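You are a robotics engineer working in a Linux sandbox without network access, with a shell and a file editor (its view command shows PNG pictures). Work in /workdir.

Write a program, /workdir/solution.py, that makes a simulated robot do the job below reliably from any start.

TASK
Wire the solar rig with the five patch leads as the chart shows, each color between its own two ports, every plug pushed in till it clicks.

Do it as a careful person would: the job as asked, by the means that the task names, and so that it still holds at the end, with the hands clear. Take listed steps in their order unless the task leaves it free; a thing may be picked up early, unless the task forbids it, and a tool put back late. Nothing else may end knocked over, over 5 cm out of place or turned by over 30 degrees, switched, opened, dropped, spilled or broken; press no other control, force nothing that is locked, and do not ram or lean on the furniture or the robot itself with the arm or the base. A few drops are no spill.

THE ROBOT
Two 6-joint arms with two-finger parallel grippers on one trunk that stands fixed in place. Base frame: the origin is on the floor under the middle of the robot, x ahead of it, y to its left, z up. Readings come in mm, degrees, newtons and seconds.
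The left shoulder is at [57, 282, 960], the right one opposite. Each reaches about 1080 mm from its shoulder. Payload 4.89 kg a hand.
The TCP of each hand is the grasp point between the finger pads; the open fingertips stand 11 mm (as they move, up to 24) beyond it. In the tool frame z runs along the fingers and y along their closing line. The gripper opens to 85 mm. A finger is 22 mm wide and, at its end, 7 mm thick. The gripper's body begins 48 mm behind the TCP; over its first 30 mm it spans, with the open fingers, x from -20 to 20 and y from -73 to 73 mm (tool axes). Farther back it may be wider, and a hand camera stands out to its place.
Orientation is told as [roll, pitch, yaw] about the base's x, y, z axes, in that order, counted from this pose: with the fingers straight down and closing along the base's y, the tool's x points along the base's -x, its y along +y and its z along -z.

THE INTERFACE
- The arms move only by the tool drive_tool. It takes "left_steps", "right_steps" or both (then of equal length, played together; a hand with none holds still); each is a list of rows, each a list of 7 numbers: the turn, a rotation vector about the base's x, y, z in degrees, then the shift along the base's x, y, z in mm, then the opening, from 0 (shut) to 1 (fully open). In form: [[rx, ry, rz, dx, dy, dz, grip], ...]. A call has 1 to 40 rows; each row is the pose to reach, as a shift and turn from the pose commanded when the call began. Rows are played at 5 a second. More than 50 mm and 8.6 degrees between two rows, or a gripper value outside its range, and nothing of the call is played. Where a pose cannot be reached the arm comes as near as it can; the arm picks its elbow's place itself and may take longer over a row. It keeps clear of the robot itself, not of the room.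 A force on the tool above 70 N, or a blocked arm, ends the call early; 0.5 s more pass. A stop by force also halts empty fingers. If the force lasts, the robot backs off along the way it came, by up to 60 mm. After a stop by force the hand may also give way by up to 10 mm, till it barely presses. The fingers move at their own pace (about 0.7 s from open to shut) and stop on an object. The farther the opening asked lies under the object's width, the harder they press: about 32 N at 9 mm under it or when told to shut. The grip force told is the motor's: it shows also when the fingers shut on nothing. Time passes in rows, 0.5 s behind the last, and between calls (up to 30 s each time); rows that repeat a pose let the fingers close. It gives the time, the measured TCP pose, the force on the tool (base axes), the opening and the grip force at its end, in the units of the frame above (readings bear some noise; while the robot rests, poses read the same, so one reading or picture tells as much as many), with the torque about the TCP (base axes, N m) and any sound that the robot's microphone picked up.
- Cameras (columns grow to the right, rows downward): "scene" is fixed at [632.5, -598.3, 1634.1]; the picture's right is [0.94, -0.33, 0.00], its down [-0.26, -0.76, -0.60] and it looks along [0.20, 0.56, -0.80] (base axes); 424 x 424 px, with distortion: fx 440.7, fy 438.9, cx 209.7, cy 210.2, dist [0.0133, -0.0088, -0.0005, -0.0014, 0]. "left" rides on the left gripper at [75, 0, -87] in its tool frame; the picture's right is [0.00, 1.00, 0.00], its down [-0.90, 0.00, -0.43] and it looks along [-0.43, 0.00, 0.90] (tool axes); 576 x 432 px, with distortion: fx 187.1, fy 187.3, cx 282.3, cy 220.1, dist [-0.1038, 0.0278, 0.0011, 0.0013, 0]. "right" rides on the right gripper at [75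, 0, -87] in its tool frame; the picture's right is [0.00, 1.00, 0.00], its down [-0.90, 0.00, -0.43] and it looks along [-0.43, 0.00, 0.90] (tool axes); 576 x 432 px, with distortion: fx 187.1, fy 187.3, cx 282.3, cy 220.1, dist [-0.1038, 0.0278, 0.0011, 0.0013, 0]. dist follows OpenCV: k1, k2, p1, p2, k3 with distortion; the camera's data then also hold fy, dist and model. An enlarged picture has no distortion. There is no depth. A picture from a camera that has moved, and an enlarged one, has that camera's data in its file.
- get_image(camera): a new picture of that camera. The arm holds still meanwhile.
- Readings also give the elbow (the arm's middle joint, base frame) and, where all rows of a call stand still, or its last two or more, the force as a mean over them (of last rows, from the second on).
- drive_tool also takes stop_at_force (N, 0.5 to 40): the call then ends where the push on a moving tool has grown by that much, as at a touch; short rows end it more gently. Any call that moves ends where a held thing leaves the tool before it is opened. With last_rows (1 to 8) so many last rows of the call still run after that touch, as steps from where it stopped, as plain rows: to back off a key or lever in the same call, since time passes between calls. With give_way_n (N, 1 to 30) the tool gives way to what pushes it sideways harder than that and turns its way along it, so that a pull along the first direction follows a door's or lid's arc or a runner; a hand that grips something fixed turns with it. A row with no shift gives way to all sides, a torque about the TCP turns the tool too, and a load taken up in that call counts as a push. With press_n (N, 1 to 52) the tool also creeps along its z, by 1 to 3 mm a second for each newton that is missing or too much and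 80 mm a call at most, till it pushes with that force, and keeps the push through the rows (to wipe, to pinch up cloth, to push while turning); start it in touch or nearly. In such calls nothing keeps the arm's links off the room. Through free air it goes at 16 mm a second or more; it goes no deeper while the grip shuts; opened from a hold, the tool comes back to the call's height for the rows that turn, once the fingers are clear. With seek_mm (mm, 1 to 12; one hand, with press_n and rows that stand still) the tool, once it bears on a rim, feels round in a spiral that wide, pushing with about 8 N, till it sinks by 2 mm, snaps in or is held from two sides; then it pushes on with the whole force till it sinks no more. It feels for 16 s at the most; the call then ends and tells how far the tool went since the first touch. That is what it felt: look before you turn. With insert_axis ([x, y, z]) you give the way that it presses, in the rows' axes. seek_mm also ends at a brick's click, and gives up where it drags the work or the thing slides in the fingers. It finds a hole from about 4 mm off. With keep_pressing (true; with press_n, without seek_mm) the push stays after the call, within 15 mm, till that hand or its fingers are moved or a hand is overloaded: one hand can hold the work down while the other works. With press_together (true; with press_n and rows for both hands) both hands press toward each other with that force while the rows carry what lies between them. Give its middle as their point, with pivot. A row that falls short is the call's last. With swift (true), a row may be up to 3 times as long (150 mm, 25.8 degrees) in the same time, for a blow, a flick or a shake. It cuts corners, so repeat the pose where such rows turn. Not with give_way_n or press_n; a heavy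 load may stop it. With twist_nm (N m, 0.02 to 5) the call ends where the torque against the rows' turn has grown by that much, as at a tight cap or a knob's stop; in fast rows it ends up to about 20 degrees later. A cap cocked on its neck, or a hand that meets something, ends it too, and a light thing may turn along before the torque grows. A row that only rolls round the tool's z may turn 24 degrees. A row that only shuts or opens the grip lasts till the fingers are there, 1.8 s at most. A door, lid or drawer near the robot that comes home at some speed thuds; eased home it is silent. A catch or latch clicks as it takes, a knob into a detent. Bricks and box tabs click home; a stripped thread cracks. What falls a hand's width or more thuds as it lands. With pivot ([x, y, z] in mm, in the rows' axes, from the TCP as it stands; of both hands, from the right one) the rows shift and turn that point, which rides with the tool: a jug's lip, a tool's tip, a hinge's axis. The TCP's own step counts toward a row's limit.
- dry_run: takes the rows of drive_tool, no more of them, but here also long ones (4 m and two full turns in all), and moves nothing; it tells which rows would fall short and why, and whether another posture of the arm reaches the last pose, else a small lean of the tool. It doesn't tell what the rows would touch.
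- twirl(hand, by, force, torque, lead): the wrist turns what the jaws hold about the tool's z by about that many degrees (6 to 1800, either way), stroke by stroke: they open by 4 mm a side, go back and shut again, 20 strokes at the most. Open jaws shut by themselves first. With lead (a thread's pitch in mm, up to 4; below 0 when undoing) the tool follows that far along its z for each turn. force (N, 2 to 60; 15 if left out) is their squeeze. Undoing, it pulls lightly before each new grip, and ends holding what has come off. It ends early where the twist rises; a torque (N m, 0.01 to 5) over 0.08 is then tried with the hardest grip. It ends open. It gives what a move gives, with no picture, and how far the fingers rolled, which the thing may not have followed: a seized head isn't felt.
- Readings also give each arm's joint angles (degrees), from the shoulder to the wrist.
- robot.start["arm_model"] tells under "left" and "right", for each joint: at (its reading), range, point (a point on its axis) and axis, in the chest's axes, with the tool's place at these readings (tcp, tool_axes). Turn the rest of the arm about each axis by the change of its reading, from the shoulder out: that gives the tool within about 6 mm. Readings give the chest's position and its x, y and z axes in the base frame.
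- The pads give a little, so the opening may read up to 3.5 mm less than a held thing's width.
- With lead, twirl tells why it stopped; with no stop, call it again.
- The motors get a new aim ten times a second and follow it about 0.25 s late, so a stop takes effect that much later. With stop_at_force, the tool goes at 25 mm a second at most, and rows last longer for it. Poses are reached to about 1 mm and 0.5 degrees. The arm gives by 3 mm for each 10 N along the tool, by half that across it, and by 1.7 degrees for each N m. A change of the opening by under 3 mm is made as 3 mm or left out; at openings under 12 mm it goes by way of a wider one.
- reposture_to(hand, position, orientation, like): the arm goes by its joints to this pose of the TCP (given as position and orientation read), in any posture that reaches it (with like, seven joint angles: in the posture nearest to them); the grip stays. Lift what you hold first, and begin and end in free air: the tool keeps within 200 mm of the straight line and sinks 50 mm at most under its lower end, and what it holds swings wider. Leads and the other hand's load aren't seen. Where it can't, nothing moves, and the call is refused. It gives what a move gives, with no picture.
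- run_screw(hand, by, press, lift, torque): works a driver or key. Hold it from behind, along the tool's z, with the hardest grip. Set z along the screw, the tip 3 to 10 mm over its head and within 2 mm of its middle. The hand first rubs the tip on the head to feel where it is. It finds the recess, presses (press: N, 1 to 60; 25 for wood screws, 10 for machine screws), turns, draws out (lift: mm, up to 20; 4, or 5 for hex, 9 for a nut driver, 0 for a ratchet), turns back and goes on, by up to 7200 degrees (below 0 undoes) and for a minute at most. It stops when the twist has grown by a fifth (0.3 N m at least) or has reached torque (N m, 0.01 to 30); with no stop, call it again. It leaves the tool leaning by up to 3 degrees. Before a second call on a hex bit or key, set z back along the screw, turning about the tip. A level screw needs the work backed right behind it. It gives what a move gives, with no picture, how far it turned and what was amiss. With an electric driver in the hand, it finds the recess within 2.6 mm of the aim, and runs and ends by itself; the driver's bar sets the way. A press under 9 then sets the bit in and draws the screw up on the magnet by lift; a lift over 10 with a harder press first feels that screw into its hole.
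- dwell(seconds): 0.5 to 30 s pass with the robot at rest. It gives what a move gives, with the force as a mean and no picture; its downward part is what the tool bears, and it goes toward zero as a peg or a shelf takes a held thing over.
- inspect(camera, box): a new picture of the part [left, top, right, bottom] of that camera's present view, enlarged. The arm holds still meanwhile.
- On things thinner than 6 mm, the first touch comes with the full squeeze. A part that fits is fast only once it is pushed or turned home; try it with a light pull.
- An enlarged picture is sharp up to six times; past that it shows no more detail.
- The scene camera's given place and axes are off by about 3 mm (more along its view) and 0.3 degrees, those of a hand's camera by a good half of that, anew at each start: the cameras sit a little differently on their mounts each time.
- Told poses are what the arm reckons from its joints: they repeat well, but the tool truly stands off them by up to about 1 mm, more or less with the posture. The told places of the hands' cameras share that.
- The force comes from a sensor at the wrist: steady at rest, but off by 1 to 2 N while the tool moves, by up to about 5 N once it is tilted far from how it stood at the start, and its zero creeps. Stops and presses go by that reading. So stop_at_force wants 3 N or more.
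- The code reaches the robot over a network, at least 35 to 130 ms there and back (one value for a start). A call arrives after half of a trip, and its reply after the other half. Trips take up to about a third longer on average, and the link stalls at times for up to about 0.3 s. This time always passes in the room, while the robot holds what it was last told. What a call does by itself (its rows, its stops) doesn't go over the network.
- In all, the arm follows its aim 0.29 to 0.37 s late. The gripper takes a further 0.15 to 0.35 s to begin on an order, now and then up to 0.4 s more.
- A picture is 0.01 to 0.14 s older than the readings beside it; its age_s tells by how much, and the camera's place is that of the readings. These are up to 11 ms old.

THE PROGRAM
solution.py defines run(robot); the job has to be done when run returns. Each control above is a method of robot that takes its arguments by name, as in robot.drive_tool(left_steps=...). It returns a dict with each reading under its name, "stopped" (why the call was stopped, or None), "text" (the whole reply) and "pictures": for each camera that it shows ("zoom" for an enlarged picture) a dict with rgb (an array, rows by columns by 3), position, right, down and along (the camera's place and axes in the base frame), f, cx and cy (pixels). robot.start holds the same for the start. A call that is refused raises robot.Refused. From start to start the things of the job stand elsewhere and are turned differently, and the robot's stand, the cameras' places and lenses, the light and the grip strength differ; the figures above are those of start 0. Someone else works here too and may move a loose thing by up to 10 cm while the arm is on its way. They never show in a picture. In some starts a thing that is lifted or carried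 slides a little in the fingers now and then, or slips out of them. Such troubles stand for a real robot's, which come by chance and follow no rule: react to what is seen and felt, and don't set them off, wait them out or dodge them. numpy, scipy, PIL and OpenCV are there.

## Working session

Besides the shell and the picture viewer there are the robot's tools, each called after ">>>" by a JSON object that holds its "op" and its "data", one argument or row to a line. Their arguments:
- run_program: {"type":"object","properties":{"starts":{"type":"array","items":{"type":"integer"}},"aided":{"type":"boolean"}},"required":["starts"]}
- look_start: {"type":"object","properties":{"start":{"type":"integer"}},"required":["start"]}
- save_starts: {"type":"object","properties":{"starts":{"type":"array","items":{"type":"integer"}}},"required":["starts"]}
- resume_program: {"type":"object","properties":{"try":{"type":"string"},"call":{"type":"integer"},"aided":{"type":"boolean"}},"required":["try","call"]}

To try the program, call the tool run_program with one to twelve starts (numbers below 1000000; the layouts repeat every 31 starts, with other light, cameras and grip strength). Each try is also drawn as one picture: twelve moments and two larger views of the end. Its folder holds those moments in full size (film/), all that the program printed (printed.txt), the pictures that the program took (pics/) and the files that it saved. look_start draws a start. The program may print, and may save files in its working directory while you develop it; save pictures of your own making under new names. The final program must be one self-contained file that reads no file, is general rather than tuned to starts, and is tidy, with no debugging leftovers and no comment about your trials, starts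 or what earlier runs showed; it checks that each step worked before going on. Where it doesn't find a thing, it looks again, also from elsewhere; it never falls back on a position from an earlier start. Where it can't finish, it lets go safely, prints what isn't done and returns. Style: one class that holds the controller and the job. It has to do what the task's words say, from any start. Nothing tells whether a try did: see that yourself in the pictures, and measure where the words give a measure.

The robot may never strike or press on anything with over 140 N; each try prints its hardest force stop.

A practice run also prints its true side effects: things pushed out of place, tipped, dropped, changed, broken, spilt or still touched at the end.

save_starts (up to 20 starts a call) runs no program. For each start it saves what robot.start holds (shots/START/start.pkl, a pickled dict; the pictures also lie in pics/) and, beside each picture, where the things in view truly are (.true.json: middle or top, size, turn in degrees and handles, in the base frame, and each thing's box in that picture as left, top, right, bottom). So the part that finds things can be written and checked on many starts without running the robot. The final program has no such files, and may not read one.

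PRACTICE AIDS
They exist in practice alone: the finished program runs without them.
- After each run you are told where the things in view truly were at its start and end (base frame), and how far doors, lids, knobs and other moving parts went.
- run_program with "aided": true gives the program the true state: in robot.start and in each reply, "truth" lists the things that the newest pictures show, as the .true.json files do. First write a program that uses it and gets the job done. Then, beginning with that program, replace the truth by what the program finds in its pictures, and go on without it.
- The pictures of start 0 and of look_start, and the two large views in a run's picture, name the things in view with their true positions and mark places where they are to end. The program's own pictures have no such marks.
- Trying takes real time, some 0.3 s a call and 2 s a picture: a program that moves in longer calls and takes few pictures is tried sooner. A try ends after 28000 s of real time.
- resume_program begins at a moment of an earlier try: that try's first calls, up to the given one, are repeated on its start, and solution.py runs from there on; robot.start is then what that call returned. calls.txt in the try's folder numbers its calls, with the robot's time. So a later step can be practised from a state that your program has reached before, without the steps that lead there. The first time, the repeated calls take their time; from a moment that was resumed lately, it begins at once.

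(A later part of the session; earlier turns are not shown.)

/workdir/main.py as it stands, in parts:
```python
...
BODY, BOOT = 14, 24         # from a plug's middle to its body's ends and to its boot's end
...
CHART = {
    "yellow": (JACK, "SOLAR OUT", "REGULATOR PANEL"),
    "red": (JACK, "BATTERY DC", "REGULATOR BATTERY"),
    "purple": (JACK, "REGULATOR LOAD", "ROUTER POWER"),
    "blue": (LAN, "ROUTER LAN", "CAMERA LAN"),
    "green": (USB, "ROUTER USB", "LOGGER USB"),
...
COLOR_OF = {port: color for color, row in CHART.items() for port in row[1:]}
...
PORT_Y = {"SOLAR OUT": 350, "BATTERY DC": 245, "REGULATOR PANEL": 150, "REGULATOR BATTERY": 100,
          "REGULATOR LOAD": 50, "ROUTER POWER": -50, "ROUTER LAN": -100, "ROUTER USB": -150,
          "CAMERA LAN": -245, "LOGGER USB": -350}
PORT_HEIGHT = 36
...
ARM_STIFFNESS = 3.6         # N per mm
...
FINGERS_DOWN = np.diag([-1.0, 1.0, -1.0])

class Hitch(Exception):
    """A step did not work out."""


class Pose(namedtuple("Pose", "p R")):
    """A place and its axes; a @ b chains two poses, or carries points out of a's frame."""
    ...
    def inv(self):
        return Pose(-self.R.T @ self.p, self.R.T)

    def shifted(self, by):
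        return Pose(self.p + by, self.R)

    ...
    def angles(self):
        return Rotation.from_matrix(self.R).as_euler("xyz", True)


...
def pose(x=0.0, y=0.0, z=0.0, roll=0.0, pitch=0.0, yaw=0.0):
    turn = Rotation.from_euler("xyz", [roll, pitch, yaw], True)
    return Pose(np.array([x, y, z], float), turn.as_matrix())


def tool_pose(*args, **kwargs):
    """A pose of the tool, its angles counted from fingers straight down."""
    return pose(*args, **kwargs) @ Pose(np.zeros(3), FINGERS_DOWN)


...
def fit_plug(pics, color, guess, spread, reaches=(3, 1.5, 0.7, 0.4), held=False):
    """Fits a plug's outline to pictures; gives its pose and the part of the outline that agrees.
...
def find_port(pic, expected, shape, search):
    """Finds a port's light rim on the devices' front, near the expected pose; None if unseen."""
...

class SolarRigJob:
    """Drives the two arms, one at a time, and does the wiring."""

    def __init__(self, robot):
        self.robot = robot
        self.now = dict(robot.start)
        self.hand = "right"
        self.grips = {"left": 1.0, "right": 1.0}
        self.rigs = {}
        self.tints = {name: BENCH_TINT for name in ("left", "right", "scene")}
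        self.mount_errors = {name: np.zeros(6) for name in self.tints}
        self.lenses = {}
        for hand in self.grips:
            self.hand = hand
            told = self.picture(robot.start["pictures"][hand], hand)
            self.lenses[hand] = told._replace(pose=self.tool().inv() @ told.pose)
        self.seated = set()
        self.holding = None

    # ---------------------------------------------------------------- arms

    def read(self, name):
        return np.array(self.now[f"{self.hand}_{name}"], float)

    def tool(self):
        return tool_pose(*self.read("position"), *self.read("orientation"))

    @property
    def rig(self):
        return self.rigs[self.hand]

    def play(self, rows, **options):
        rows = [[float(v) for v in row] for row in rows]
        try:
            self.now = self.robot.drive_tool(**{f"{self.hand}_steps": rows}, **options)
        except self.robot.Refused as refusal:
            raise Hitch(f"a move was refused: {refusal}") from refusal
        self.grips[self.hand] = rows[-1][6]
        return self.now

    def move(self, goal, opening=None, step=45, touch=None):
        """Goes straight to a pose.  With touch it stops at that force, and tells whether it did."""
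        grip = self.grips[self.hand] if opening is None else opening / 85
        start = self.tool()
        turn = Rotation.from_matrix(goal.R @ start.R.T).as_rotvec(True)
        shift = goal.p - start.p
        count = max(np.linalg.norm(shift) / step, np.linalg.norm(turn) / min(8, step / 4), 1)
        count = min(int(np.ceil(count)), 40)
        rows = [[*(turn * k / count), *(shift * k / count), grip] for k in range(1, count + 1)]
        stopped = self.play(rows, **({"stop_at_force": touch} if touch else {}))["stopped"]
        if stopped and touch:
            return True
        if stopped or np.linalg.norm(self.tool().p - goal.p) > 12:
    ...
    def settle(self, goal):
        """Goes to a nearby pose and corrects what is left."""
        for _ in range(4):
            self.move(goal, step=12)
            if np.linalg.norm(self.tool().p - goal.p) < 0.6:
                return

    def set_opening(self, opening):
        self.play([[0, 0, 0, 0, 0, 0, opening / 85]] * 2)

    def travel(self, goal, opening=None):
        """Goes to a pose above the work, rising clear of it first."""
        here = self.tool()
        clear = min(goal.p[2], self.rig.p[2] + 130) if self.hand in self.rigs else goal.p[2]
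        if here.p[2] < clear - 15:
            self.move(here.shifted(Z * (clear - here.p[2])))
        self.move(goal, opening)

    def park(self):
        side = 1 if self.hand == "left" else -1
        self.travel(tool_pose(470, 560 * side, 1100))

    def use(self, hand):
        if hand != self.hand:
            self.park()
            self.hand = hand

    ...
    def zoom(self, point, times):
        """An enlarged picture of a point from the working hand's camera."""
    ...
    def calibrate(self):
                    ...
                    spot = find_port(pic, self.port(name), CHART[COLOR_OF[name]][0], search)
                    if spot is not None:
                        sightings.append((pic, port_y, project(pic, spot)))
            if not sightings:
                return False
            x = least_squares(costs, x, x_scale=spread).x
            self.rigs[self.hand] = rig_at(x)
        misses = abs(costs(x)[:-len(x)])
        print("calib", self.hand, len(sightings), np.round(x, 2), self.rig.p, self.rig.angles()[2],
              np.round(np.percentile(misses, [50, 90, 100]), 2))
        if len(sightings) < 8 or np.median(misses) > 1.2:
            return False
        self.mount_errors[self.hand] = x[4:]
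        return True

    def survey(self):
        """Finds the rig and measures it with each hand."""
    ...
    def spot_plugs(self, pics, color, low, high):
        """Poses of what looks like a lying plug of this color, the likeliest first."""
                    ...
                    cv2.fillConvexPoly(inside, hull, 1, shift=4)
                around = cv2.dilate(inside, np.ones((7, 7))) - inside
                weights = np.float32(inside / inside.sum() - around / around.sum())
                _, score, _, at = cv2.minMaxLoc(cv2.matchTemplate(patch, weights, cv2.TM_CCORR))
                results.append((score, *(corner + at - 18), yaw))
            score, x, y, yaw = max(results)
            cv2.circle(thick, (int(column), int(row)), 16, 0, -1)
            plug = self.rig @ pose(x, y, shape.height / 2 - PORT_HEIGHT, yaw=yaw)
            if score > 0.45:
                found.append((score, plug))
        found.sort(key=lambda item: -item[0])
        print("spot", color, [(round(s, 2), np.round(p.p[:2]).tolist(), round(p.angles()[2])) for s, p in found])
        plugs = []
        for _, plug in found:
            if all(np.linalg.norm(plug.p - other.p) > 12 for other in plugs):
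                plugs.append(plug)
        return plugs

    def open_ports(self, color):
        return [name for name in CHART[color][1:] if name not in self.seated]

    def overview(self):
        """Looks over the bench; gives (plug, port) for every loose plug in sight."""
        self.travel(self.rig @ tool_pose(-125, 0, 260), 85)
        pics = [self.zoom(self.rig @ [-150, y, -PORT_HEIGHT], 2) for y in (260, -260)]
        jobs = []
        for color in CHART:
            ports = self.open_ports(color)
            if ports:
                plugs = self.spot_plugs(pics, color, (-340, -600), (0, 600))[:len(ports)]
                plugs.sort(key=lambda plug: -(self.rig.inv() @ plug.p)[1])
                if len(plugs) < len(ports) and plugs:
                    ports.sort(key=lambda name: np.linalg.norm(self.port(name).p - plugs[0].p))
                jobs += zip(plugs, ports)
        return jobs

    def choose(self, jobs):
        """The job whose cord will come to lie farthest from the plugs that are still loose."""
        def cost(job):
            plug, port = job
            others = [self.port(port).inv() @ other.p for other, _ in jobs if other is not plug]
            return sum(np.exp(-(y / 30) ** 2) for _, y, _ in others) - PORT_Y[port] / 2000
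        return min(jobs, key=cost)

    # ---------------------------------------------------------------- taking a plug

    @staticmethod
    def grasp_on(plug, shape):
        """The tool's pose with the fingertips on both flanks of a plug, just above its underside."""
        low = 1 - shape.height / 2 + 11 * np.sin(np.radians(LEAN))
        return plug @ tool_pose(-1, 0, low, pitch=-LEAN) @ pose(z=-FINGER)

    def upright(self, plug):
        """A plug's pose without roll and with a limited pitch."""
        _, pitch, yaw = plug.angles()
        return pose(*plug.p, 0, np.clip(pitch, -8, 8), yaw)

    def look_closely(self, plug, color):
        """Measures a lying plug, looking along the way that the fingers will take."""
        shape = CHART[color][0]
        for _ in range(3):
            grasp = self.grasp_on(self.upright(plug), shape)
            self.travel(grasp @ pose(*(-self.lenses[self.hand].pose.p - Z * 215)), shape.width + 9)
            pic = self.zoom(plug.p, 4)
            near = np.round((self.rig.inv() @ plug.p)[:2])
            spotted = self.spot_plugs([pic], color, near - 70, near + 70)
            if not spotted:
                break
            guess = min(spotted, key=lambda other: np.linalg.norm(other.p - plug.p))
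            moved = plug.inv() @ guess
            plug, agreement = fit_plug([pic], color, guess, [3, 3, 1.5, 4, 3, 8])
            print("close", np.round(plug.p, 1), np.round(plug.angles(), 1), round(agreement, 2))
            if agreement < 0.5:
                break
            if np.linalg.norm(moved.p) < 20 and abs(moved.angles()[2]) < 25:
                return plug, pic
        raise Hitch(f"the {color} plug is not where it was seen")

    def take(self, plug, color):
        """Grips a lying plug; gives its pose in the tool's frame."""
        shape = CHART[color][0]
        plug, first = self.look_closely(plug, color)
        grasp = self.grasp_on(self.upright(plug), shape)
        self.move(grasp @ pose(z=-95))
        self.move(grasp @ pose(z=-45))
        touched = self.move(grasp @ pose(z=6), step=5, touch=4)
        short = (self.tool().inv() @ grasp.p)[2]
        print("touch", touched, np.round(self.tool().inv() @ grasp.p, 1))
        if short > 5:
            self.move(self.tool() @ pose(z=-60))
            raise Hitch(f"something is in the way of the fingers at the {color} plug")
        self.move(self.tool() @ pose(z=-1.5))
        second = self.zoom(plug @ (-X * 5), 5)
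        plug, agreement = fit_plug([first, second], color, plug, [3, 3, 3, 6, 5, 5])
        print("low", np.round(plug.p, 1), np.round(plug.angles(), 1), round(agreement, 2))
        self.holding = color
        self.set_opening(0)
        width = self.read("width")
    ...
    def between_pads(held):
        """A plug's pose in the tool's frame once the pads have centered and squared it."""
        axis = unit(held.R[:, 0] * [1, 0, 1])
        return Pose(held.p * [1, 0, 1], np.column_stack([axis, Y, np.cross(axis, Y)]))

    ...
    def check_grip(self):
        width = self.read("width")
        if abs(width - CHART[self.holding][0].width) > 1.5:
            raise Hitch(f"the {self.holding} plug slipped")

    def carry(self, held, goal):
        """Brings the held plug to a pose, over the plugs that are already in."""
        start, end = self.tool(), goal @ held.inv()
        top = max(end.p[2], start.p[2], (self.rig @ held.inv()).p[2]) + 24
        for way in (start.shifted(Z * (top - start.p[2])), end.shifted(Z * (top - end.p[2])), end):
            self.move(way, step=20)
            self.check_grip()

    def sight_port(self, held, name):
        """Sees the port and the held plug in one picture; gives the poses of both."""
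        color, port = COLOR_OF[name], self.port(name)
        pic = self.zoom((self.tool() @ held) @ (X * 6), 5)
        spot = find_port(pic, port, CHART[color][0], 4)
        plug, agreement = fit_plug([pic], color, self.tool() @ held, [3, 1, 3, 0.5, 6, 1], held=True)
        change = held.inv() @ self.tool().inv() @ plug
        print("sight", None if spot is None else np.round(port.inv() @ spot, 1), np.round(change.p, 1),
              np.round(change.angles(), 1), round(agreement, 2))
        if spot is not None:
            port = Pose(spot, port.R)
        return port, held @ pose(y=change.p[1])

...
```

```bash
cd /workdir && sed -n 335,392p main.py; cat runs/008_start0/printed.txt | grep -v spot; cat runs/008_start0/calls.txt | head -60
```

```text
        size = np.array(lens.rgb.shape[1::-1])
        half = size / times / 2
        middle = np.clip(project(lens, self.tool().inv() @ point), half, size - half)
        box = [int(v) for v in (*(middle - half), *(middle + half))]
        reply = self.robot.inspect(camera=self.hand, box=box)
        return self.picture(reply["pictures"]["zoom"], self.hand)

    def viewpoint(self, frame, point, distance, pitch, yaw=0.0):
        """The tool pose, turned so in a frame, that has a point straight ahead of its camera."""
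        turned = frame @ tool_pose(pitch=pitch, yaw=yaw)
        return Pose(point - turned.R @ (self.lenses[self.hand].pose @ (Z * distance)), turned.R)

    # ---------------------------------------------------------------- finding the rig

    @staticmethod
    def match_rig(pic, height):
        """The rig's pose that lays the colored fronts best on the picture, and how well."""
        probes = {}
        for color, (right, left) in FRONTS.items():
            ys = np.linspace(right + 6, left - 6, 5)
            on = [(0, y, z) for y in ys for z in (-27, -12)]
            off = [(-14, y, -PORT_HEIGHT) for y in ys]
            off += [(-2, y, -30) for y in (right - 14, left + 14) for _ in range(2)]
            probes[color] = np.array(on), np.array(off)
        shares = {color: color_share(pic.rgb, color) for color in FRONTS}
        best, score = np.array([850.0, 0, 0]), 0
        for span, step, blur in ((240, 12, 2.5), (21, 3, 1.2)):
            shifts = np.arange(-span, span + 1, step)
            xs, ys = best[0] + shifts, best[1] + shifts
            places = np.stack([*np.meshgrid(xs, ys), np.full((len(xs), len(ys)), height)], -1)
            places = places.reshape(-1, 1, 3)
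            soft = {color: cv2.GaussianBlur(share, (0, 0), blur) for color, share in shares.items()}
            results = []
            for yaw in best[2] + shifts / 6:
                scores = 0
                for color, (on, off) in probes.items():
                    for sign, points in ((1, on), (-1, off)):
                        spots = places + pose(yaw=yaw) @ points
                        scores = scores + sign * sample(pic, soft[color], spots).mean(1) / len(probes)
                results.append((scores.max(), *places[scores.argmax(), 0, :2], yaw))
            score, *best = max(results)
        return pose(best[0], best[1], height, yaw=best[2]), score

    def find_rig(self):
        """A rough pose of the rig, from the working hand's camera or else the scene's."""
        side = 1 if self.hand == "left" else -1
        for x, y, z in ((600, 0, 1010), (520, 100 * side, 1100), (660, -60 * side, 960)):
            self.travel(tool_pose(x, y, z, pitch=-28), 85)
            for camera in (self.hand, "scene"):
                rig, score = self.match_rig(self.snapshot(camera), 776)
                print("rig", camera, rig.p, rig.angles()[2], score)
                if score > 0.55:
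                    yield rig

    def port(self, name):
        return self.rig @ pose(y=PORT_Y[name])

    def calibrate(self):
rig left [892.  45. 776.] 11.5 0.96456707
calib left 20 [-7.58  1.23  2.    0.14 -0.21  0.32  1.47 -0.09 -0.1  -0.03] [884.33191674  44.69008154 777.99740007] 11.639118859517207 [0.23 0.52 1.28]
rig right [892.  42. 776.] 11.5 0.9667424
calib right 20 [-6.96  1.1   1.59  0.09 -0.03  0.53  0.55 -0.05  0.1  -0.02] [884.96026676  41.68731866 777.58587748] 11.593829488481443 [0.18 0.48 0.89]
== SOLAR OUT 56.6
close [702.5 378.7 746. ] [-0.1 -0.7 37.7] 1.0
touch True [ 0.7 -0.   0.5]
low [702.3 378.7 746.9] [ 0.5 -4.1 37.8] 0.64
width 12.9
sight [ 0.   0.2 -0.3] [-0.1  2.1  0.2] [-0.   2.5  0.1] 0.88
press 18 False 6.5 [-0.1  0.4] [-19.1  -2.8   4.4]
press 24 False 7.0 [-0.1  0.3] [-23.8  -3.8   5.4]
press 30 True 10.1 [0.1 0.3] [-26.8  -5.    5.2]
== REGULATOR LOAD 99.2
close [813.2  87.9 746.8] [-0.  -0.5 11.4] 1.0
touch True [ 0.9 -0.6 -0.1]
low [813.   88.  747.7] [ 1.1 -1.6 11.6] 0.96
width 12.9
sight [0.  0.  0.1] [ 0.4  1.9 -0. ] [-0.   0.3 -0. ] 0.97
press 18 True 10.2 [-0.3 -0.3] [-14.8   2.1   1.9]
== ROUTER POWER 129.8
close [835.9 -23.8 746.9] [-0.4 -0.5 11.6] 1.0
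touch True [-0.6 -0.1  0.3]
low [835.7 -23.7 747.8] [ 1.  -2.9 11.8] 0.72
width 13.1
sight [ 0.  -0.2  0.2] [ 1.   1.8 -0.1] [-0.   1.4 -0.2] 0.92
press 18 True 9.7 [-0.3  0.2] [-13.2   2.2   1.5]
== ROUTER LAN 160.9
close [793.7 -83.8 748.2] [-0.1 -2.  12.4] 0.98
touch True [ 0.5  0.5 -1.4]
low [793.6 -83.8 748.7] [ 0.7 -0.8 12.5] 0.99
width 15.2
sight [ 0.  -0.2  0. ] [ 0.8  2.  -0.8] [-0.  -0.9  0. ] 0.89
press 18 False 10.8 [-0.2  0.7] [-12.6   2.3   0.9]
press 24 True 12.7 [-0.   0.7] [-24.3   4.3   2.7]
== ROUTER USB 195.7
close [ 845.9 -272.9  747.2] [-0.7 -1.  17.7] 0.97
touch True [-0.3 -0.4 -2.3]
low [ 845.9 -272.9  747.4] [ 0.1  0.  17.7] 0.97
width 17.2
sight [-0.   0.3  0.3] [ 0.9 -1.5 -0.6] [ 0.  -1.   0.2] 0.96
press 18 False 7.2 [0.2 0.2] [-10.6  -1.7   1.5]
press 24 True 9.2 [0.2 0.3] [-23.8  -5.1   3.8]
== CAMERA LAN 236.9
close [ 821.1 -197.3  747.7] [ 0.  -1.3 -2.1] 1.0
touch True [ 0.7 -0.4 -1.9]
low [ 821.  -197.4  748.1] [-0.4 -1.  -2.2] 1.0
width 15.2
sight [0.  0.  0.5] [-0.3 -1.7  0.3] [-0.   1.   0.2] 0.98
press 18 False 9.6 [0.  0.4] [-11.1  -3.3   3.1]
press 24 True 13.9 [0.4 0.5] [-21.7  -5.6   4.4]
== LOGGER USB 271.4
close [ 881.  -367.6  746.1] [  0.4  -0.5 -46.2] 1.0
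touch True [-0.4  0.5 -1.1]
low [ 880.8 -367.3  747.5] [  0.6   0.4 -46.2] 0.97
width 16.8
sight [0.  0.1 0.5] [ 0.2 -1.9 -0.6] [-0.1 -0.8 -0.2] 0.98
press 18 False 5.3 [ 0.1 -0.1] [-15.9  -2.3   2.8]
press 24 True 10.0 [-0.1 -0. ] [-21.2  -4.8   2.7]
== REGULATOR PANEL 307.8
close [772.7 289.1 746.2] [-0.  -0.8 31.3] 1.0
touch True [-0.   0.7  0.5]
low [772.5 288.9 747.9] [ 0.2 -1.5 31.3] 0.93
width 13.1
sight [ 0.   0.  -0.1] [-0.1  1.8 -0.2] [-0.   0.6  0. ] 0.81
press 18 False 6.0 [-0.4  0.3] [-17.3  -1.2   3.6]
press 24 True 10.6 [-0.3  0.3] [-20.1  -2.2   3.7]
== BATTERY DC 349.0
close [791.1 151.5 748.1] [  0.8  -1.4 -15.1] 1.0
touch True [-0.3 -0.4 -1.1]
low [791.2 151.5 747.9] [  0.4  -0.8 -15.1] 0.99
width 12.9
sight [0.  0.  0.2] [ 1.3  2.  -0.3] [-0.  -0.8 -0. ] 0.96
press 18 False 6.2 [ 0.4 -0.2] [-16.7  -1.6   3.9]
press 24 True 10.3 [ 0.5 -0.2] [-23.   -3.1   3.8]
== REGULATOR BATTERY 384.7
close [757.8  19.2 748.1] [  0.4   0.9 -39.5] 1.0
touch True [ 0.4  0.  -1.7]
low [757.7  19.2 748.5] [ -0.8   1.4 -39.7] 0.92
width 13.1
sight [0.  0.1 0.2] [ 1.2  2.2 -0.4] [-0.   0.4 -0.3] 0.96
press 18 True 9.9 [ 0.3 -0. ] [-11.9   0.3   2.3]
missing set()
1 0.9 s drive_tool
2 3.4 s drive_tool
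3 4.3 s drive_tool
4 6.7 s drive_tool
5 10.0 s drive_tool
6 10.1 s get_image
7 12.4 s drive_tool
8 12.4 s inspect
9 14.4 s drive_tool
10 14.5 s inspect
11 15.6 s drive_tool
12 17.5 s drive_tool
13 17.6 s inspect
14 19.6 s drive_tool
15 19.7 s inspect
16 21.4 s drive_tool
17 21.4 s inspect
18 23.5 s drive_tool
19 23.6 s inspect
20 24.6 s drive_tool
21 26.4 s drive_tool
22 26.4 s inspect
23 28.9 s drive_tool
24 29.0 s get_image
25 32.7 s drive_tool
26 36.0 s drive_tool
27 36.1 s get_image
28 38.5 s drive_tool
29 38.6 s inspect
30 40.7 s drive_tool
31 40.8 s inspect
32 42.1 s drive_tool
33 44.0 s drive_tool
34 44.1 s inspect
35 46.1 s drive_tool
36 46.2 s inspect
37 47.9 s drive_tool
38 48.0 s inspect
39 50.0 s drive_tool
40 50.1 s inspect
41 51.2 s drive_tool
42 52.9 s drive_tool
43 53.0 s inspect
44 55.4 s drive_tool
45 55.5 s get_image
46 56.6 s drive_tool
47 56.8 s inspect
48 56.9 s inspect
49 64.7 s drive_tool
50 67.4 s drive_tool
51 67.5 s inspect
52 68.8 s drive_tool
53 70.1 s drive_tool
54 73.0 s drive_tool
55 73.9 s drive_tool
56 74.0 s inspect
57 75.7 s drive_tool
58 77.0 s drive_tool
59 78.9 s drive_tool
60 80.0 s drive_tool
```

View /workdir/runs/008_start1/film.png

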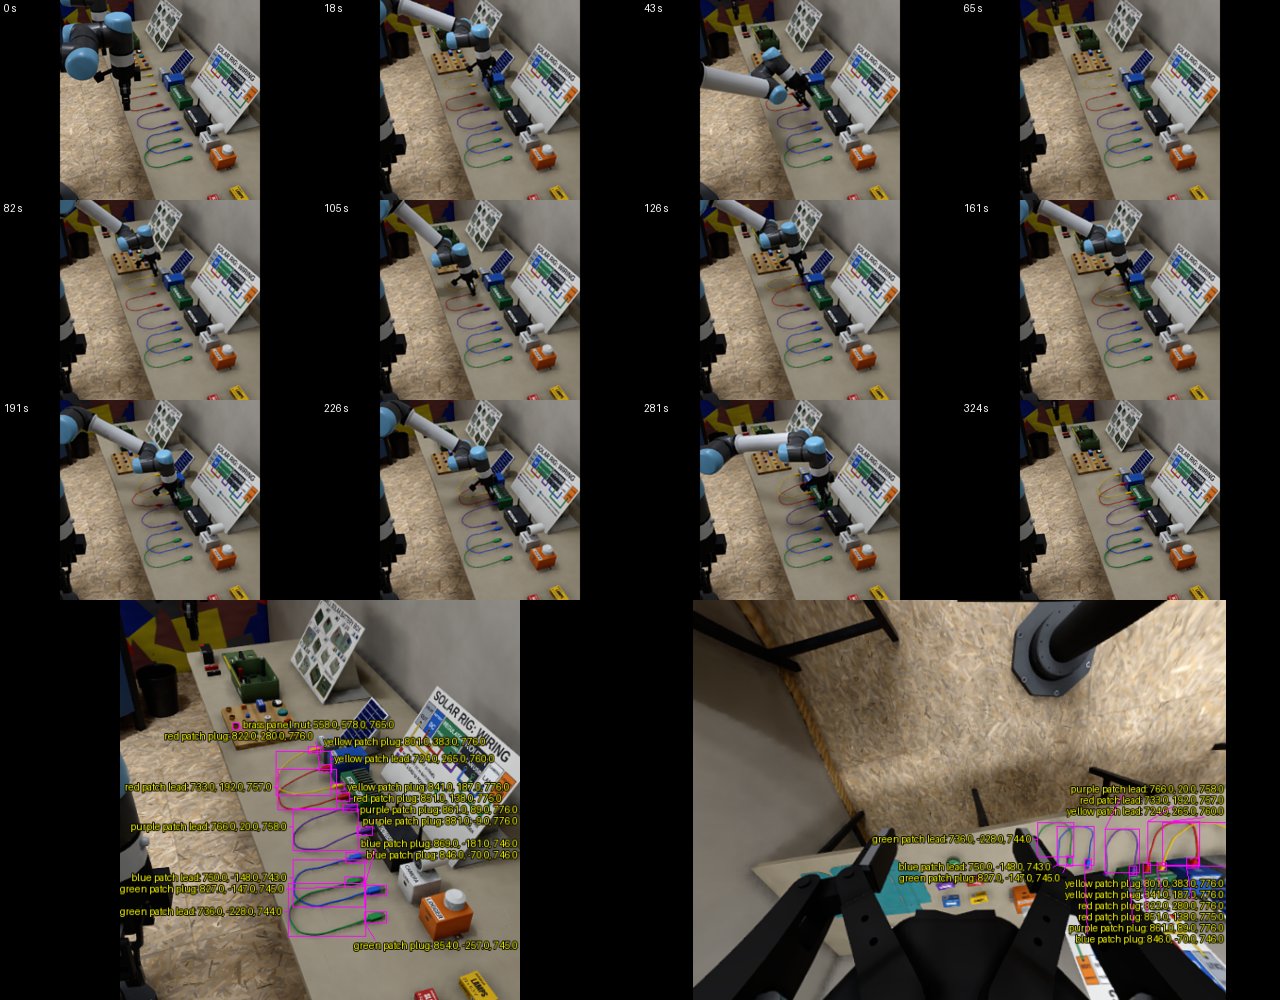

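```bash
cd /workdir && cat > solution.py <<'EOF'
def run(robot):
    r = robot.dry_run(left_steps=[[0,0,0,100,0,-100,1],[0,-12,0,290,-340,-180,1],[0,-12,0,400,-340,-180,1],[0,0,0,0,0,0,1]])
    print({k: v for k, v in r.items() if k != "pictures"})
    r = robot.dry_run(left_steps=[[0,0,0,100,0,-100,1],[0,0,170,100,0,-200,1]])
    print({k: v for k, v in r.items() if k != "pictures"})
    print(robot.start["arm_model"]["left"])
EOF
```

```text
(no output)
```

>>> {"op": "run_program", "data": {
  "starts": [0],
  "aided": true
}}

```text
start 0: the program ran to its end; ended at 0 s after 2 calls; force stops 0; side effects: none; picture: runs/009_start0/film.png
truly, at the start (base frame, mm): yellow patch lead middle [652.0, 265.0, 743.0]; yellow patch plug middle [703.0, 377.0, 746.0], turned -52.0 degrees; yellow patch plug middle [772.0, 287.0, 746.0], turned -52.0 degrees; red patch lead middle [672.0, 118.0, 744.0]; red patch plug middle [791.0, 150.0, 746.0], turned -105.0 degrees; red patch plug middle [756.0, 14.0, 747.0], turned -118.0 degrees; purple patch lead middle [718.0, 9.0, 743.0]; purple patch plug middle [813.0, 87.0, 746.0], turned -79.0 degrees; purple patch plug middle [835.0, -25.0, 746.0], turned -78.0 degrees; blue patch lead middle [700.0, -164.0, 743.0]; blue patch plug middle [796.0, -85.0, 746.0], turned -78.0 degrees; blue patch plug middle [820.0, -196.0, 746.0], turned -78.0 degrees; green patch lead middle [759.0, -359.0, 743.0]; green patch plug middle [845.0, -272.0, 745.0], turned -72.0 degrees; green patch plug middle [880.0, -380.0, 745.0], turned -72.0 degrees; black jack insert middle [687.0, 515.0, 758.0], turned -78.0 degrees
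truly, at the end (base frame, mm): yellow patch lead middle [652.0, 265.0, 743.0]; yellow patch plug middle [703.0, 377.0, 746.0], turned -52.0 degrees; yellow patch plug middle [772.0, 287.0, 746.0], turned -52.0 degrees; red patch lead middle [672.0, 118.0, 744.0]; red patch plug middle [791.0, 150.0, 746.0], turned -105.0 degrees; red patch plug middle [756.0, 14.0, 747.0], turned -118.0 degrees; purple patch lead middle [718.0, 9.0, 743.0]; purple patch plug middle [813.0, 87.0, 746.0], turned -79.0 degrees; purple patch plug middle [835.0, -25.0, 746.0], turned -78.0 degrees; blue patch lead middle [700.0, -164.0, 743.0]; blue patch plug middle [796.0, -85.0, 746.0], turned -78.0 degrees; blue patch plug middle [820.0, -196.0, 746.0], turned -78.0 degrees; green patch lead middle [759.0, -359.0, 743.0]; green patch plug middle [845.0, -272.0, 745.0], turned -72.0 degrees; green patch plug middle [880.0, -380.0, 745.0], turned -72.0 degrees; black jack insert middle [687.0, 515.0, 758.0], turned -78.0 degrees
ze': [13.0, 13.0, 48.0], 'yaw': -105.0, 'tilt': 90, 'foot_top_z': [740.0, 753.0]}, {'name': 'red patch plug', 'centre': [756.0, 14.0, 747.0], 'size': [13.0, 13.0, 48.0], 'yaw': -118.0, 'tilt': 89, 'foot_top_z': [740.0, 754.0]}, {'name': 'purple patch lead', 'centre': [718.0, 9.0, 743.0], 'corners': [[659.0, 31.0, 742.0], [672.0, -34.0, 742.0], [814.0, -29.0, 746.0], [791.0, 82.0, 746.0]], 'top_z': 747.0}, {'name': 'purple patch plug', 'centre': [813.0, 87.0, 746.0], 'size': [13.0, 13.0, 48.0], 'yaw': -79.0, 'tilt': 90, 'foot_top_z': [740.0, 753.0]}, {'name': 'purple patch plug', 'centre': [835.0, -25.0, 746.0], 'size': [13.0, 13.0, 48.0], 'yaw': -78.0, 'tilt': 90, 'foot_top_z': [740.0, 753.0]}, {'name': 'blue patch lead', 'centre': [700.0, -164.0, 743.0], 'corners':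 [[650.0, -126.0, 742.0], [658.0, -212.0, 742.0], [797.0, -201.0, 746.0], [773.0, -90.0, 746.0]], 'top_z': 747.0}, {'name': 'blue patch plug', 'centre': [796.0, -85.0, 746.0], 'size': [15.0, 13.0, 51.0], 'yaw': -78.0, 'tilt': 90, 'foot_top_z': [740.0, 753.0]}, {'name': 'blue patch plug', 'centre': [820.0, -196.0, 746.0], 'size': [15.0, 13.0, 51.0], 'yaw': -78.0, 'tilt': 90, 'foot_top_z': [740.0, 753.0]}, {'name': 'green patch lead', 'centre': [759.0, -359.0, 743.0], 'corners': [[698.0, -343.0, 742.0], [717.0, -410.0, 742.0], [859.0, -387.0, 745.0], [824.0, -278.0, 745.0]], 'top_z': 746.0}, {'name': 'green patch plug', 'centre': [845.0, -272.0, 745.0], 'size': [17.0, 11.0, 47.0], 'yaw': -72.0, 'tilt': 90, 'foot_top_z': [740.0, 751.0]}, {'name': 'green patch plug', 'centre': [880.0, -380.0, 745.0], 'size': [17.0, 11.0, 47.0], 'yaw': -72.0, 'tilt': 90, 'foot_top_z': [740.0, 751.0]}, {'name': 'black jack insert', 'centre': [687.0, 515.0, 758.0], 'size': [22.0, 22.0, 24.0], 'yaw': -78.0, 'tilt': 0, 'foot_top_z': [746.0, 770.0]}]}
{'at': [1.52, 13.27, 0.0, 81.45, 94.87, 90.17, 1.37], 'range': [[-170.0, 170.0], [-95.0, 112.0], [0.0, 0.0], [2.0, 164.0], [-66.0, 273.0], [-170.0, 170.0], [-175.0, 175.0]], 'point': [[60.0, 420.0, 0.0], [56.4, 282.0, 0.0], [56.4, 282.0, 0.0], [157.3, 410.4, 413.7], [547.9, 400.1, 381.4], [544.5, 273.1, 381.4], [644.8, 270.8, 281.7]], 'axis': [[0.0, 0.0, -1.0], [0.0264, 0.9997, 0.0], [0.0, 0.0, 0.0], [0.0264, 0.9997, 0.0], [-0.0264, -0.9997, 0.0], [0.9996, -0.0264, 0.0027], [-0.0028, -0.0029, 1.0]], 'slides': [False, False, False, False, False, False, False], 'tcp': [645.2, 271.2, 139.7], 'tool_axes': [[-1.0, 0.0025, -0.0028], [0.0025, 1.0, 0.0029], [0.0028, 0.0029, -1.0]]}
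```

```bash
cd /workdir && python3 - <<'EOF'
import ast
for l in open('runs/009_start0/printed.txt').read().splitlines()[:2]:
    d=ast.literal_eval(l); d.pop('truth',None); print(d)
EOF
```

```text
{'stopped': None, 'text': 'left hand would fall short: row 2, 3, 4 (row 2: joint 3 at its end (1 is at the shoulder); short by 76.0 mm and 3.0 degrees; another posture of the arm reaches the last pose)', 'left hand would fall short': 'row 2, 3, 4 (row 2: joint 3 at its end (1 is at the shoulder); short by 76.0 mm and 3.0 degrees; another posture of the arm reaches the last pose)'}
{'stopped': None, 'text': 'every row is in reach', 'every row is in reach': ''}
```

```bash
cd /workdir && cp main.py main_v1.py && python3 - <<'EOF'
s = open('main.py').read()
head, rest = s.split("class SolarRigJob:")
body = "class SolarRigJob:" + rest

head = head.replace('''class Hitch(Exception):''', '''def dbg(*items):
    with open("log.txt", "a") as file:
        print(*[np.round(v, 1 if np.ndim(v) else 2) if isinstance(v, (float, np.ndarray, np.floating)) else v for v in items], file=file)


class Hitch(Exception):''')

def cut(text, start, end, new):
    i = text.index(start); j = text.index(end, i) if end else len(text)
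    return text[:i] + new + text[j:]

body = body.replace('''        self.seated = set()
        self.holding = None
''', '''        self.seated = set()
        self.setbacks = dict.fromkeys(PORT_Y, 0)
        self.holding = None
        self.clicked = False
''')

body = cut(body, "    def read(self, name):", "    @property", '''    def read(self, name, hand=None):
        return np.array(self.now[f"{hand or self.hand}_{name}"], float)

    def tool(self, hand=None):
        return tool_pose(*self.read("position", hand), *self.read("orientation", hand))

''')
body = body.replace('''        self.grips[self.hand] = rows[-1][6]
        return self.now
''', '''        self.grips[self.hand] = rows[-1][6]
        self.clicked |= any(sound in str(self.now.get("heard")) for sound in ("snap", "click"))
        if self.now.get("heard") or (self.now["stopped"] and "stop_at_force" not in options): dbg("   heard/stopped", self.now["clock"], self.now.get("heard"), self.now["stopped"])
        return self.now

    def reaches(self, hand, goals):
        """Whether a hand can go through these poses."""
        start = self.tool(hand)
        rows = [[*Rotation.from_matrix(goal.R @ start.R.T).as_rotvec(True).tolist(),
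                 *(goal.p - start.p).tolist(), 1.0] for goal in goals]
        try:
            return "fall short" not in self.robot.dry_run(**{f"{hand}_steps": rows})["text"]
        except self.robot.Refused:
            return False
''')
body = body.replace('print("rig"', 'dbg("rig"').replace('print("calib"', 'dbg("calib"')
body = body.replace('''        print("spot", color, [(round(s, 2), np.round(p.p[:2]).tolist(), round(p.angles()[2])) for s, p in found])
        plugs = []
        for _, plug in found:
            if all(np.linalg.norm(plug.p - other.p) > 12 for other in plugs):
                plugs.append(plug)
        return plugs
''', '''        plugs = []
        for score, plug in found:
            if all(np.linalg.norm(plug.p - other.p) > 12 for other in plugs):
                plugs.append(plug)
        dbg("   spot", color, [(round(s, 2), np.round(p.p[:2]).tolist(), round(p.angles()[2])) for s, p in found if any(p is q for q in plugs)][:4])
        return plugs
''')
body = body.replace("if score > 0.45:", "if score > 0.58:")

body = cut(body, "    def overview(self):", "    # ---------------------------------------------------------------- taking", '''    def overview(self, x=-125, y=40):
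        """Looks over the bench; gives (plug, port) for every loose plug in sight."""
        side = 1 if self.hand == "left" else -1
        self.travel(self.rig @ tool_pose(x, y * side, 260), 85)
        pics = [self.zoom(self.rig @ [-150, y, -PORT_HEIGHT], 2) for y in (260, -260)]
        jobs = []
        for color in CHART:
            ports = self.open_ports(color)
            if ports:
                plugs = self.spot_plugs(pics, color, (-340, -600), (0, 600))[:len(ports)]
                plugs.sort(key=lambda plug: -(self.rig.inv() @ plug.p)[1])
                if len(plugs) < len(ports) and plugs:
                    ports.sort(key=lambda name: np.linalg.norm(self.port(name).p - plugs[0].p))
                jobs += zip(plugs, ports)
        return jobs

    def choose(self, jobs):
        """The job whose cord will come to lie farthest from the plugs that are still loose."""
        def cost(job):
            plug, port = job
            others = [self.port(port).inv() @ other.p for other, _ in jobs if other is not plug]
            crowding = sum(np.exp(-(y / 30) ** 2) for _, y, _ in others)
            return crowding - PORT_Y[port] / 2000 + max(self.setbacks[port] - 1, 0)
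        return min(jobs, key=cost)

''')

body = cut(body, "    def look_closely(self, plug, color):", "    @staticmethod\n    def between_pads", '''    def look_closely(self, plug, color):
        """Measures a lying plug, looking along the way that the fingers will take."""
        shape = CHART[color][0]
        for _ in range(3):
            grasp = self.grasp_on(self.upright(plug), shape)
            for lean in (0, 8, 16, 24):
                view = grasp @ pose(pitch=-lean) @ pose(*(-self.lenses[self.hand].pose.p - Z * 215))
                if self.reaches(self.hand, [view]):
                    break
            self.travel(view, shape.width + 9)
            pic = self.zoom(plug.p, 4)
            near = np.round((self.rig.inv() @ plug.p)[:2])
            spotted = self.spot_plugs([pic], color, near - 70, near + 70)
            if not spotted:
                break
            guess = min(spotted, key=lambda other: np.linalg.norm(other.p - plug.p))
            moved = plug.inv() @ guess
            plug, agreement = fit_plug([pic], color, guess, [3, 3, 1.5, 4, 3, 8])
            dbg("close", lean, plug.p, plug.angles(), agreement)
            if agreement < 0.5:
                break
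            if np.linalg.norm(moved.p) < 20 and abs(moved.angles()[2]) < 25:
                return plug, pic
        raise Hitch(f"the {color} plug is not where it was seen")

    def take(self, plug, color):
        """Grips a lying plug; gives its pose in the tool's frame."""
        shape = CHART[color][0]
        plug, first = self.look_closely(plug, color)
        grasp = self.grasp_on(self.upright(plug), shape)
        self.move(grasp @ pose(z=-95))
        self.move(grasp @ pose(z=-45))
        touched = self.move(grasp @ pose(z=6), step=5, touch=4)
        short = (self.tool().inv() @ grasp.p)[2]
        dbg("touch", touched, self.tool().inv() @ grasp.p)
        if short > 5:
            raise Hitch(f"something is in the way of the fingers at the {color} plug")
        self.move(self.tool() @ pose(z=-1.5))
        second = self.zoom(plug @ (-X * 5), 5)
        plug, agreement = fit_plug([first, second], color, plug, [3, 3, 3, 6, 5, 5])
        dbg("low", plug.p, plug.angles(), agreement)
        if agreement < 0.56:
            raise Hitch(f"the {color} plug is not between the fingers")
        self.holding = color
        self.set_opening(0)
        dbg("width", self.read("width"), self.read("gripper_force"))
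        self.check_grip()
        held = self.between_pads(self.tool().inv() @ plug)
        seen, agreement = self.sight_held(self.zoom(plug @ (X * 6), 5), held)
        dbg("ref", (held.inv() @ seen).p, (held.inv() @ seen).angles(), agreement, "held", held.p, (Pose(np.zeros(3), FINGERS_DOWN) @ held).angles())
        self.seen = seen
        return held

''')

body = cut(body, "    def sight_port(self, held, name):", None, '''    def sight_held(self, pic, held):
        """The held plug's pose in the tool's frame as a picture shows it, and how well it fits."""
        plug, agreement = fit_plug([pic], self.holding, self.tool() @ held, [3, 1, 3, 0.5, 6, 1],
                                   held=True)
        return self.tool().inv() @ plug, agreement

    def sight_port(self, held, name):
        """Sees the port and the held plug in one picture; gives the poses of both."""
        color, port = COLOR_OF[name], self.port(name)
        pic = self.zoom((self.tool() @ held) @ (X * 6), 5)
        spot = find_port(pic, port, CHART[color][0], 4)
        seen, agreement = self.sight_held(pic, self.seen)
        slip = self.seen.inv() @ seen
        dbg("sight", None if spot is None else port.inv() @ spot, "slip", slip.p, slip.angles(), agreement)
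        if spot is not None:
            port = Pose(spot, port.R)
        if np.linalg.norm(slip.p) > 1.6 or abs(slip.angles()[1]) > 4:
            dbg("SLIP")
            held, self.seen = held @ slip, seen
        return port, Pose(held.p * [1, 0, 1] + seen.p * Y, held.R)

    def press(self, force, rows=12):
        """Pushes toward the devices."""
        self.play([[0] * 7] * rows, press_n=force, insert_axis=self.rig.R[:, 0].tolist())

    def ease(self):
        """Takes the push off."""
        push = -self.read("wrist_force") @ self.rig.R[:, 0]
        self.play([[0, 0, 0, *(-self.rig.R[:, 0] * max(push - 3, 0) / ARM_STIFFNESS), 0]])

    def insert(self, held, name):
        """Lines the held plug up with its port and pushes it home."""
        shape = CHART[COLOR_OF[name]][0]
        mouth = -BODY - shape.tip
        self.carry(held, self.port(name) @ pose(mouth - 17))
        for _ in range(3):
            port, held = self.sight_port(held, name)
            self.settle(port @ pose(mouth - 3) @ held.inv())
            self.clicked = False
            for force in (19, 25, 31):
                self.press(force)
                at = port.inv() @ self.tool() @ held
                depth = at.p[0] - mouth
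                dbg("press", force, self.clicked, depth, at.p[1:], self.read("wrist_force"), self.read("width"))
                if self.clicked or depth < 2.5:
                    break
            self.ease()
            if self.clicked:
                return
            self.move(port @ pose(mouth - 17) @ held.inv(), step=10)
            self.check_grip()
        raise Hitch(f"the plug did not go into {name}")

    def let_go(self):
        self.set_opening(CHART[self.holding][0].width + 10)
        self.holding = None
        self.move(self.tool() @ pose(z=-60), step=20)

    def recover(self):
        """Lays a held plug down, if there is one, and lifts the hand clear."""
        here = self.rig.inv() @ self.tool()
        if self.holding:
            if self.read("width") > 5 and here.p[2] > 0:
                self.move(self.tool().shifted(self.rig.R[:, 0] * min(-85 - here.p[0], 0)), step=15)
                self.move(self.tool().shifted(-Z * (here.p[2] + 16)), step=5, touch=4)
            self.let_go()
        elif here.p[2] < 40:
            self.move(self.tool() @ pose(z=-60), step=20)

    # ---------------------------------------------------------------- the job

    def pick_hand(self, plug, name):
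        """A hand that reaches both the plug and its port; the working one where it is as good."""
        shape = CHART[COLOR_OF[name]][0]
        middle = (plug.p[1] + self.port(name).p[1]) / 2 + (30 if self.hand == "left" else -30)
        ends = [self.grasp_on(self.upright(plug), shape), self.grasp_on(self.port(name), shape)]
        hands = ("left", "right") if middle > 0 else ("right", "left")
        for hand in hands:
            if self.reaches(hand, [end.shifted(Z * z) for end in ends for z in (60, 0, 60)]):
                return hand
        return hands[0]

    def wire(self, plug, name):
        self.use(self.pick_hand(plug, name))
        dbg("==", name, self.hand, self.now["clock"])
        self.insert(self.take(plug, COLOR_OF[name]), name)
        self.let_go()
        self.seated.add(name)

    def run(self):
        self.survey()
        for _ in range(16):
            if len(self.seated) == len(PORT_Y):
                break
            jobs = self.overview()
            if not jobs:
                break
            plug, name = self.choose(jobs)
            try:
                self.wire(plug, name)
            except Hitch as hitch:
                dbg("HITCH", self.now["clock"], hitch)
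                print("HITCH", name, hitch)
                self.setbacks[name] += 1
                self.recover()
        self.park()
        print("missing", set(PORT_Y) - self.seated)


def run(robot):
    SolarRigJob(robot).run()
''')
open('main.py','w').write(head+body)
EOF
python3 -c "import main" && cp main.py solution.py; grep -n "print(" main.py; nproc
```

```text
52:        print(*[np.round(v, 1 if np.ndim(v) else 2) if isinstance(v, (float, np.ndarray, np.floating)) else v for v in items], file=file)
742:                print("HITCH", name, hitch)
746:        print("missing", set(PORT_Y) - self.seated)
2
```

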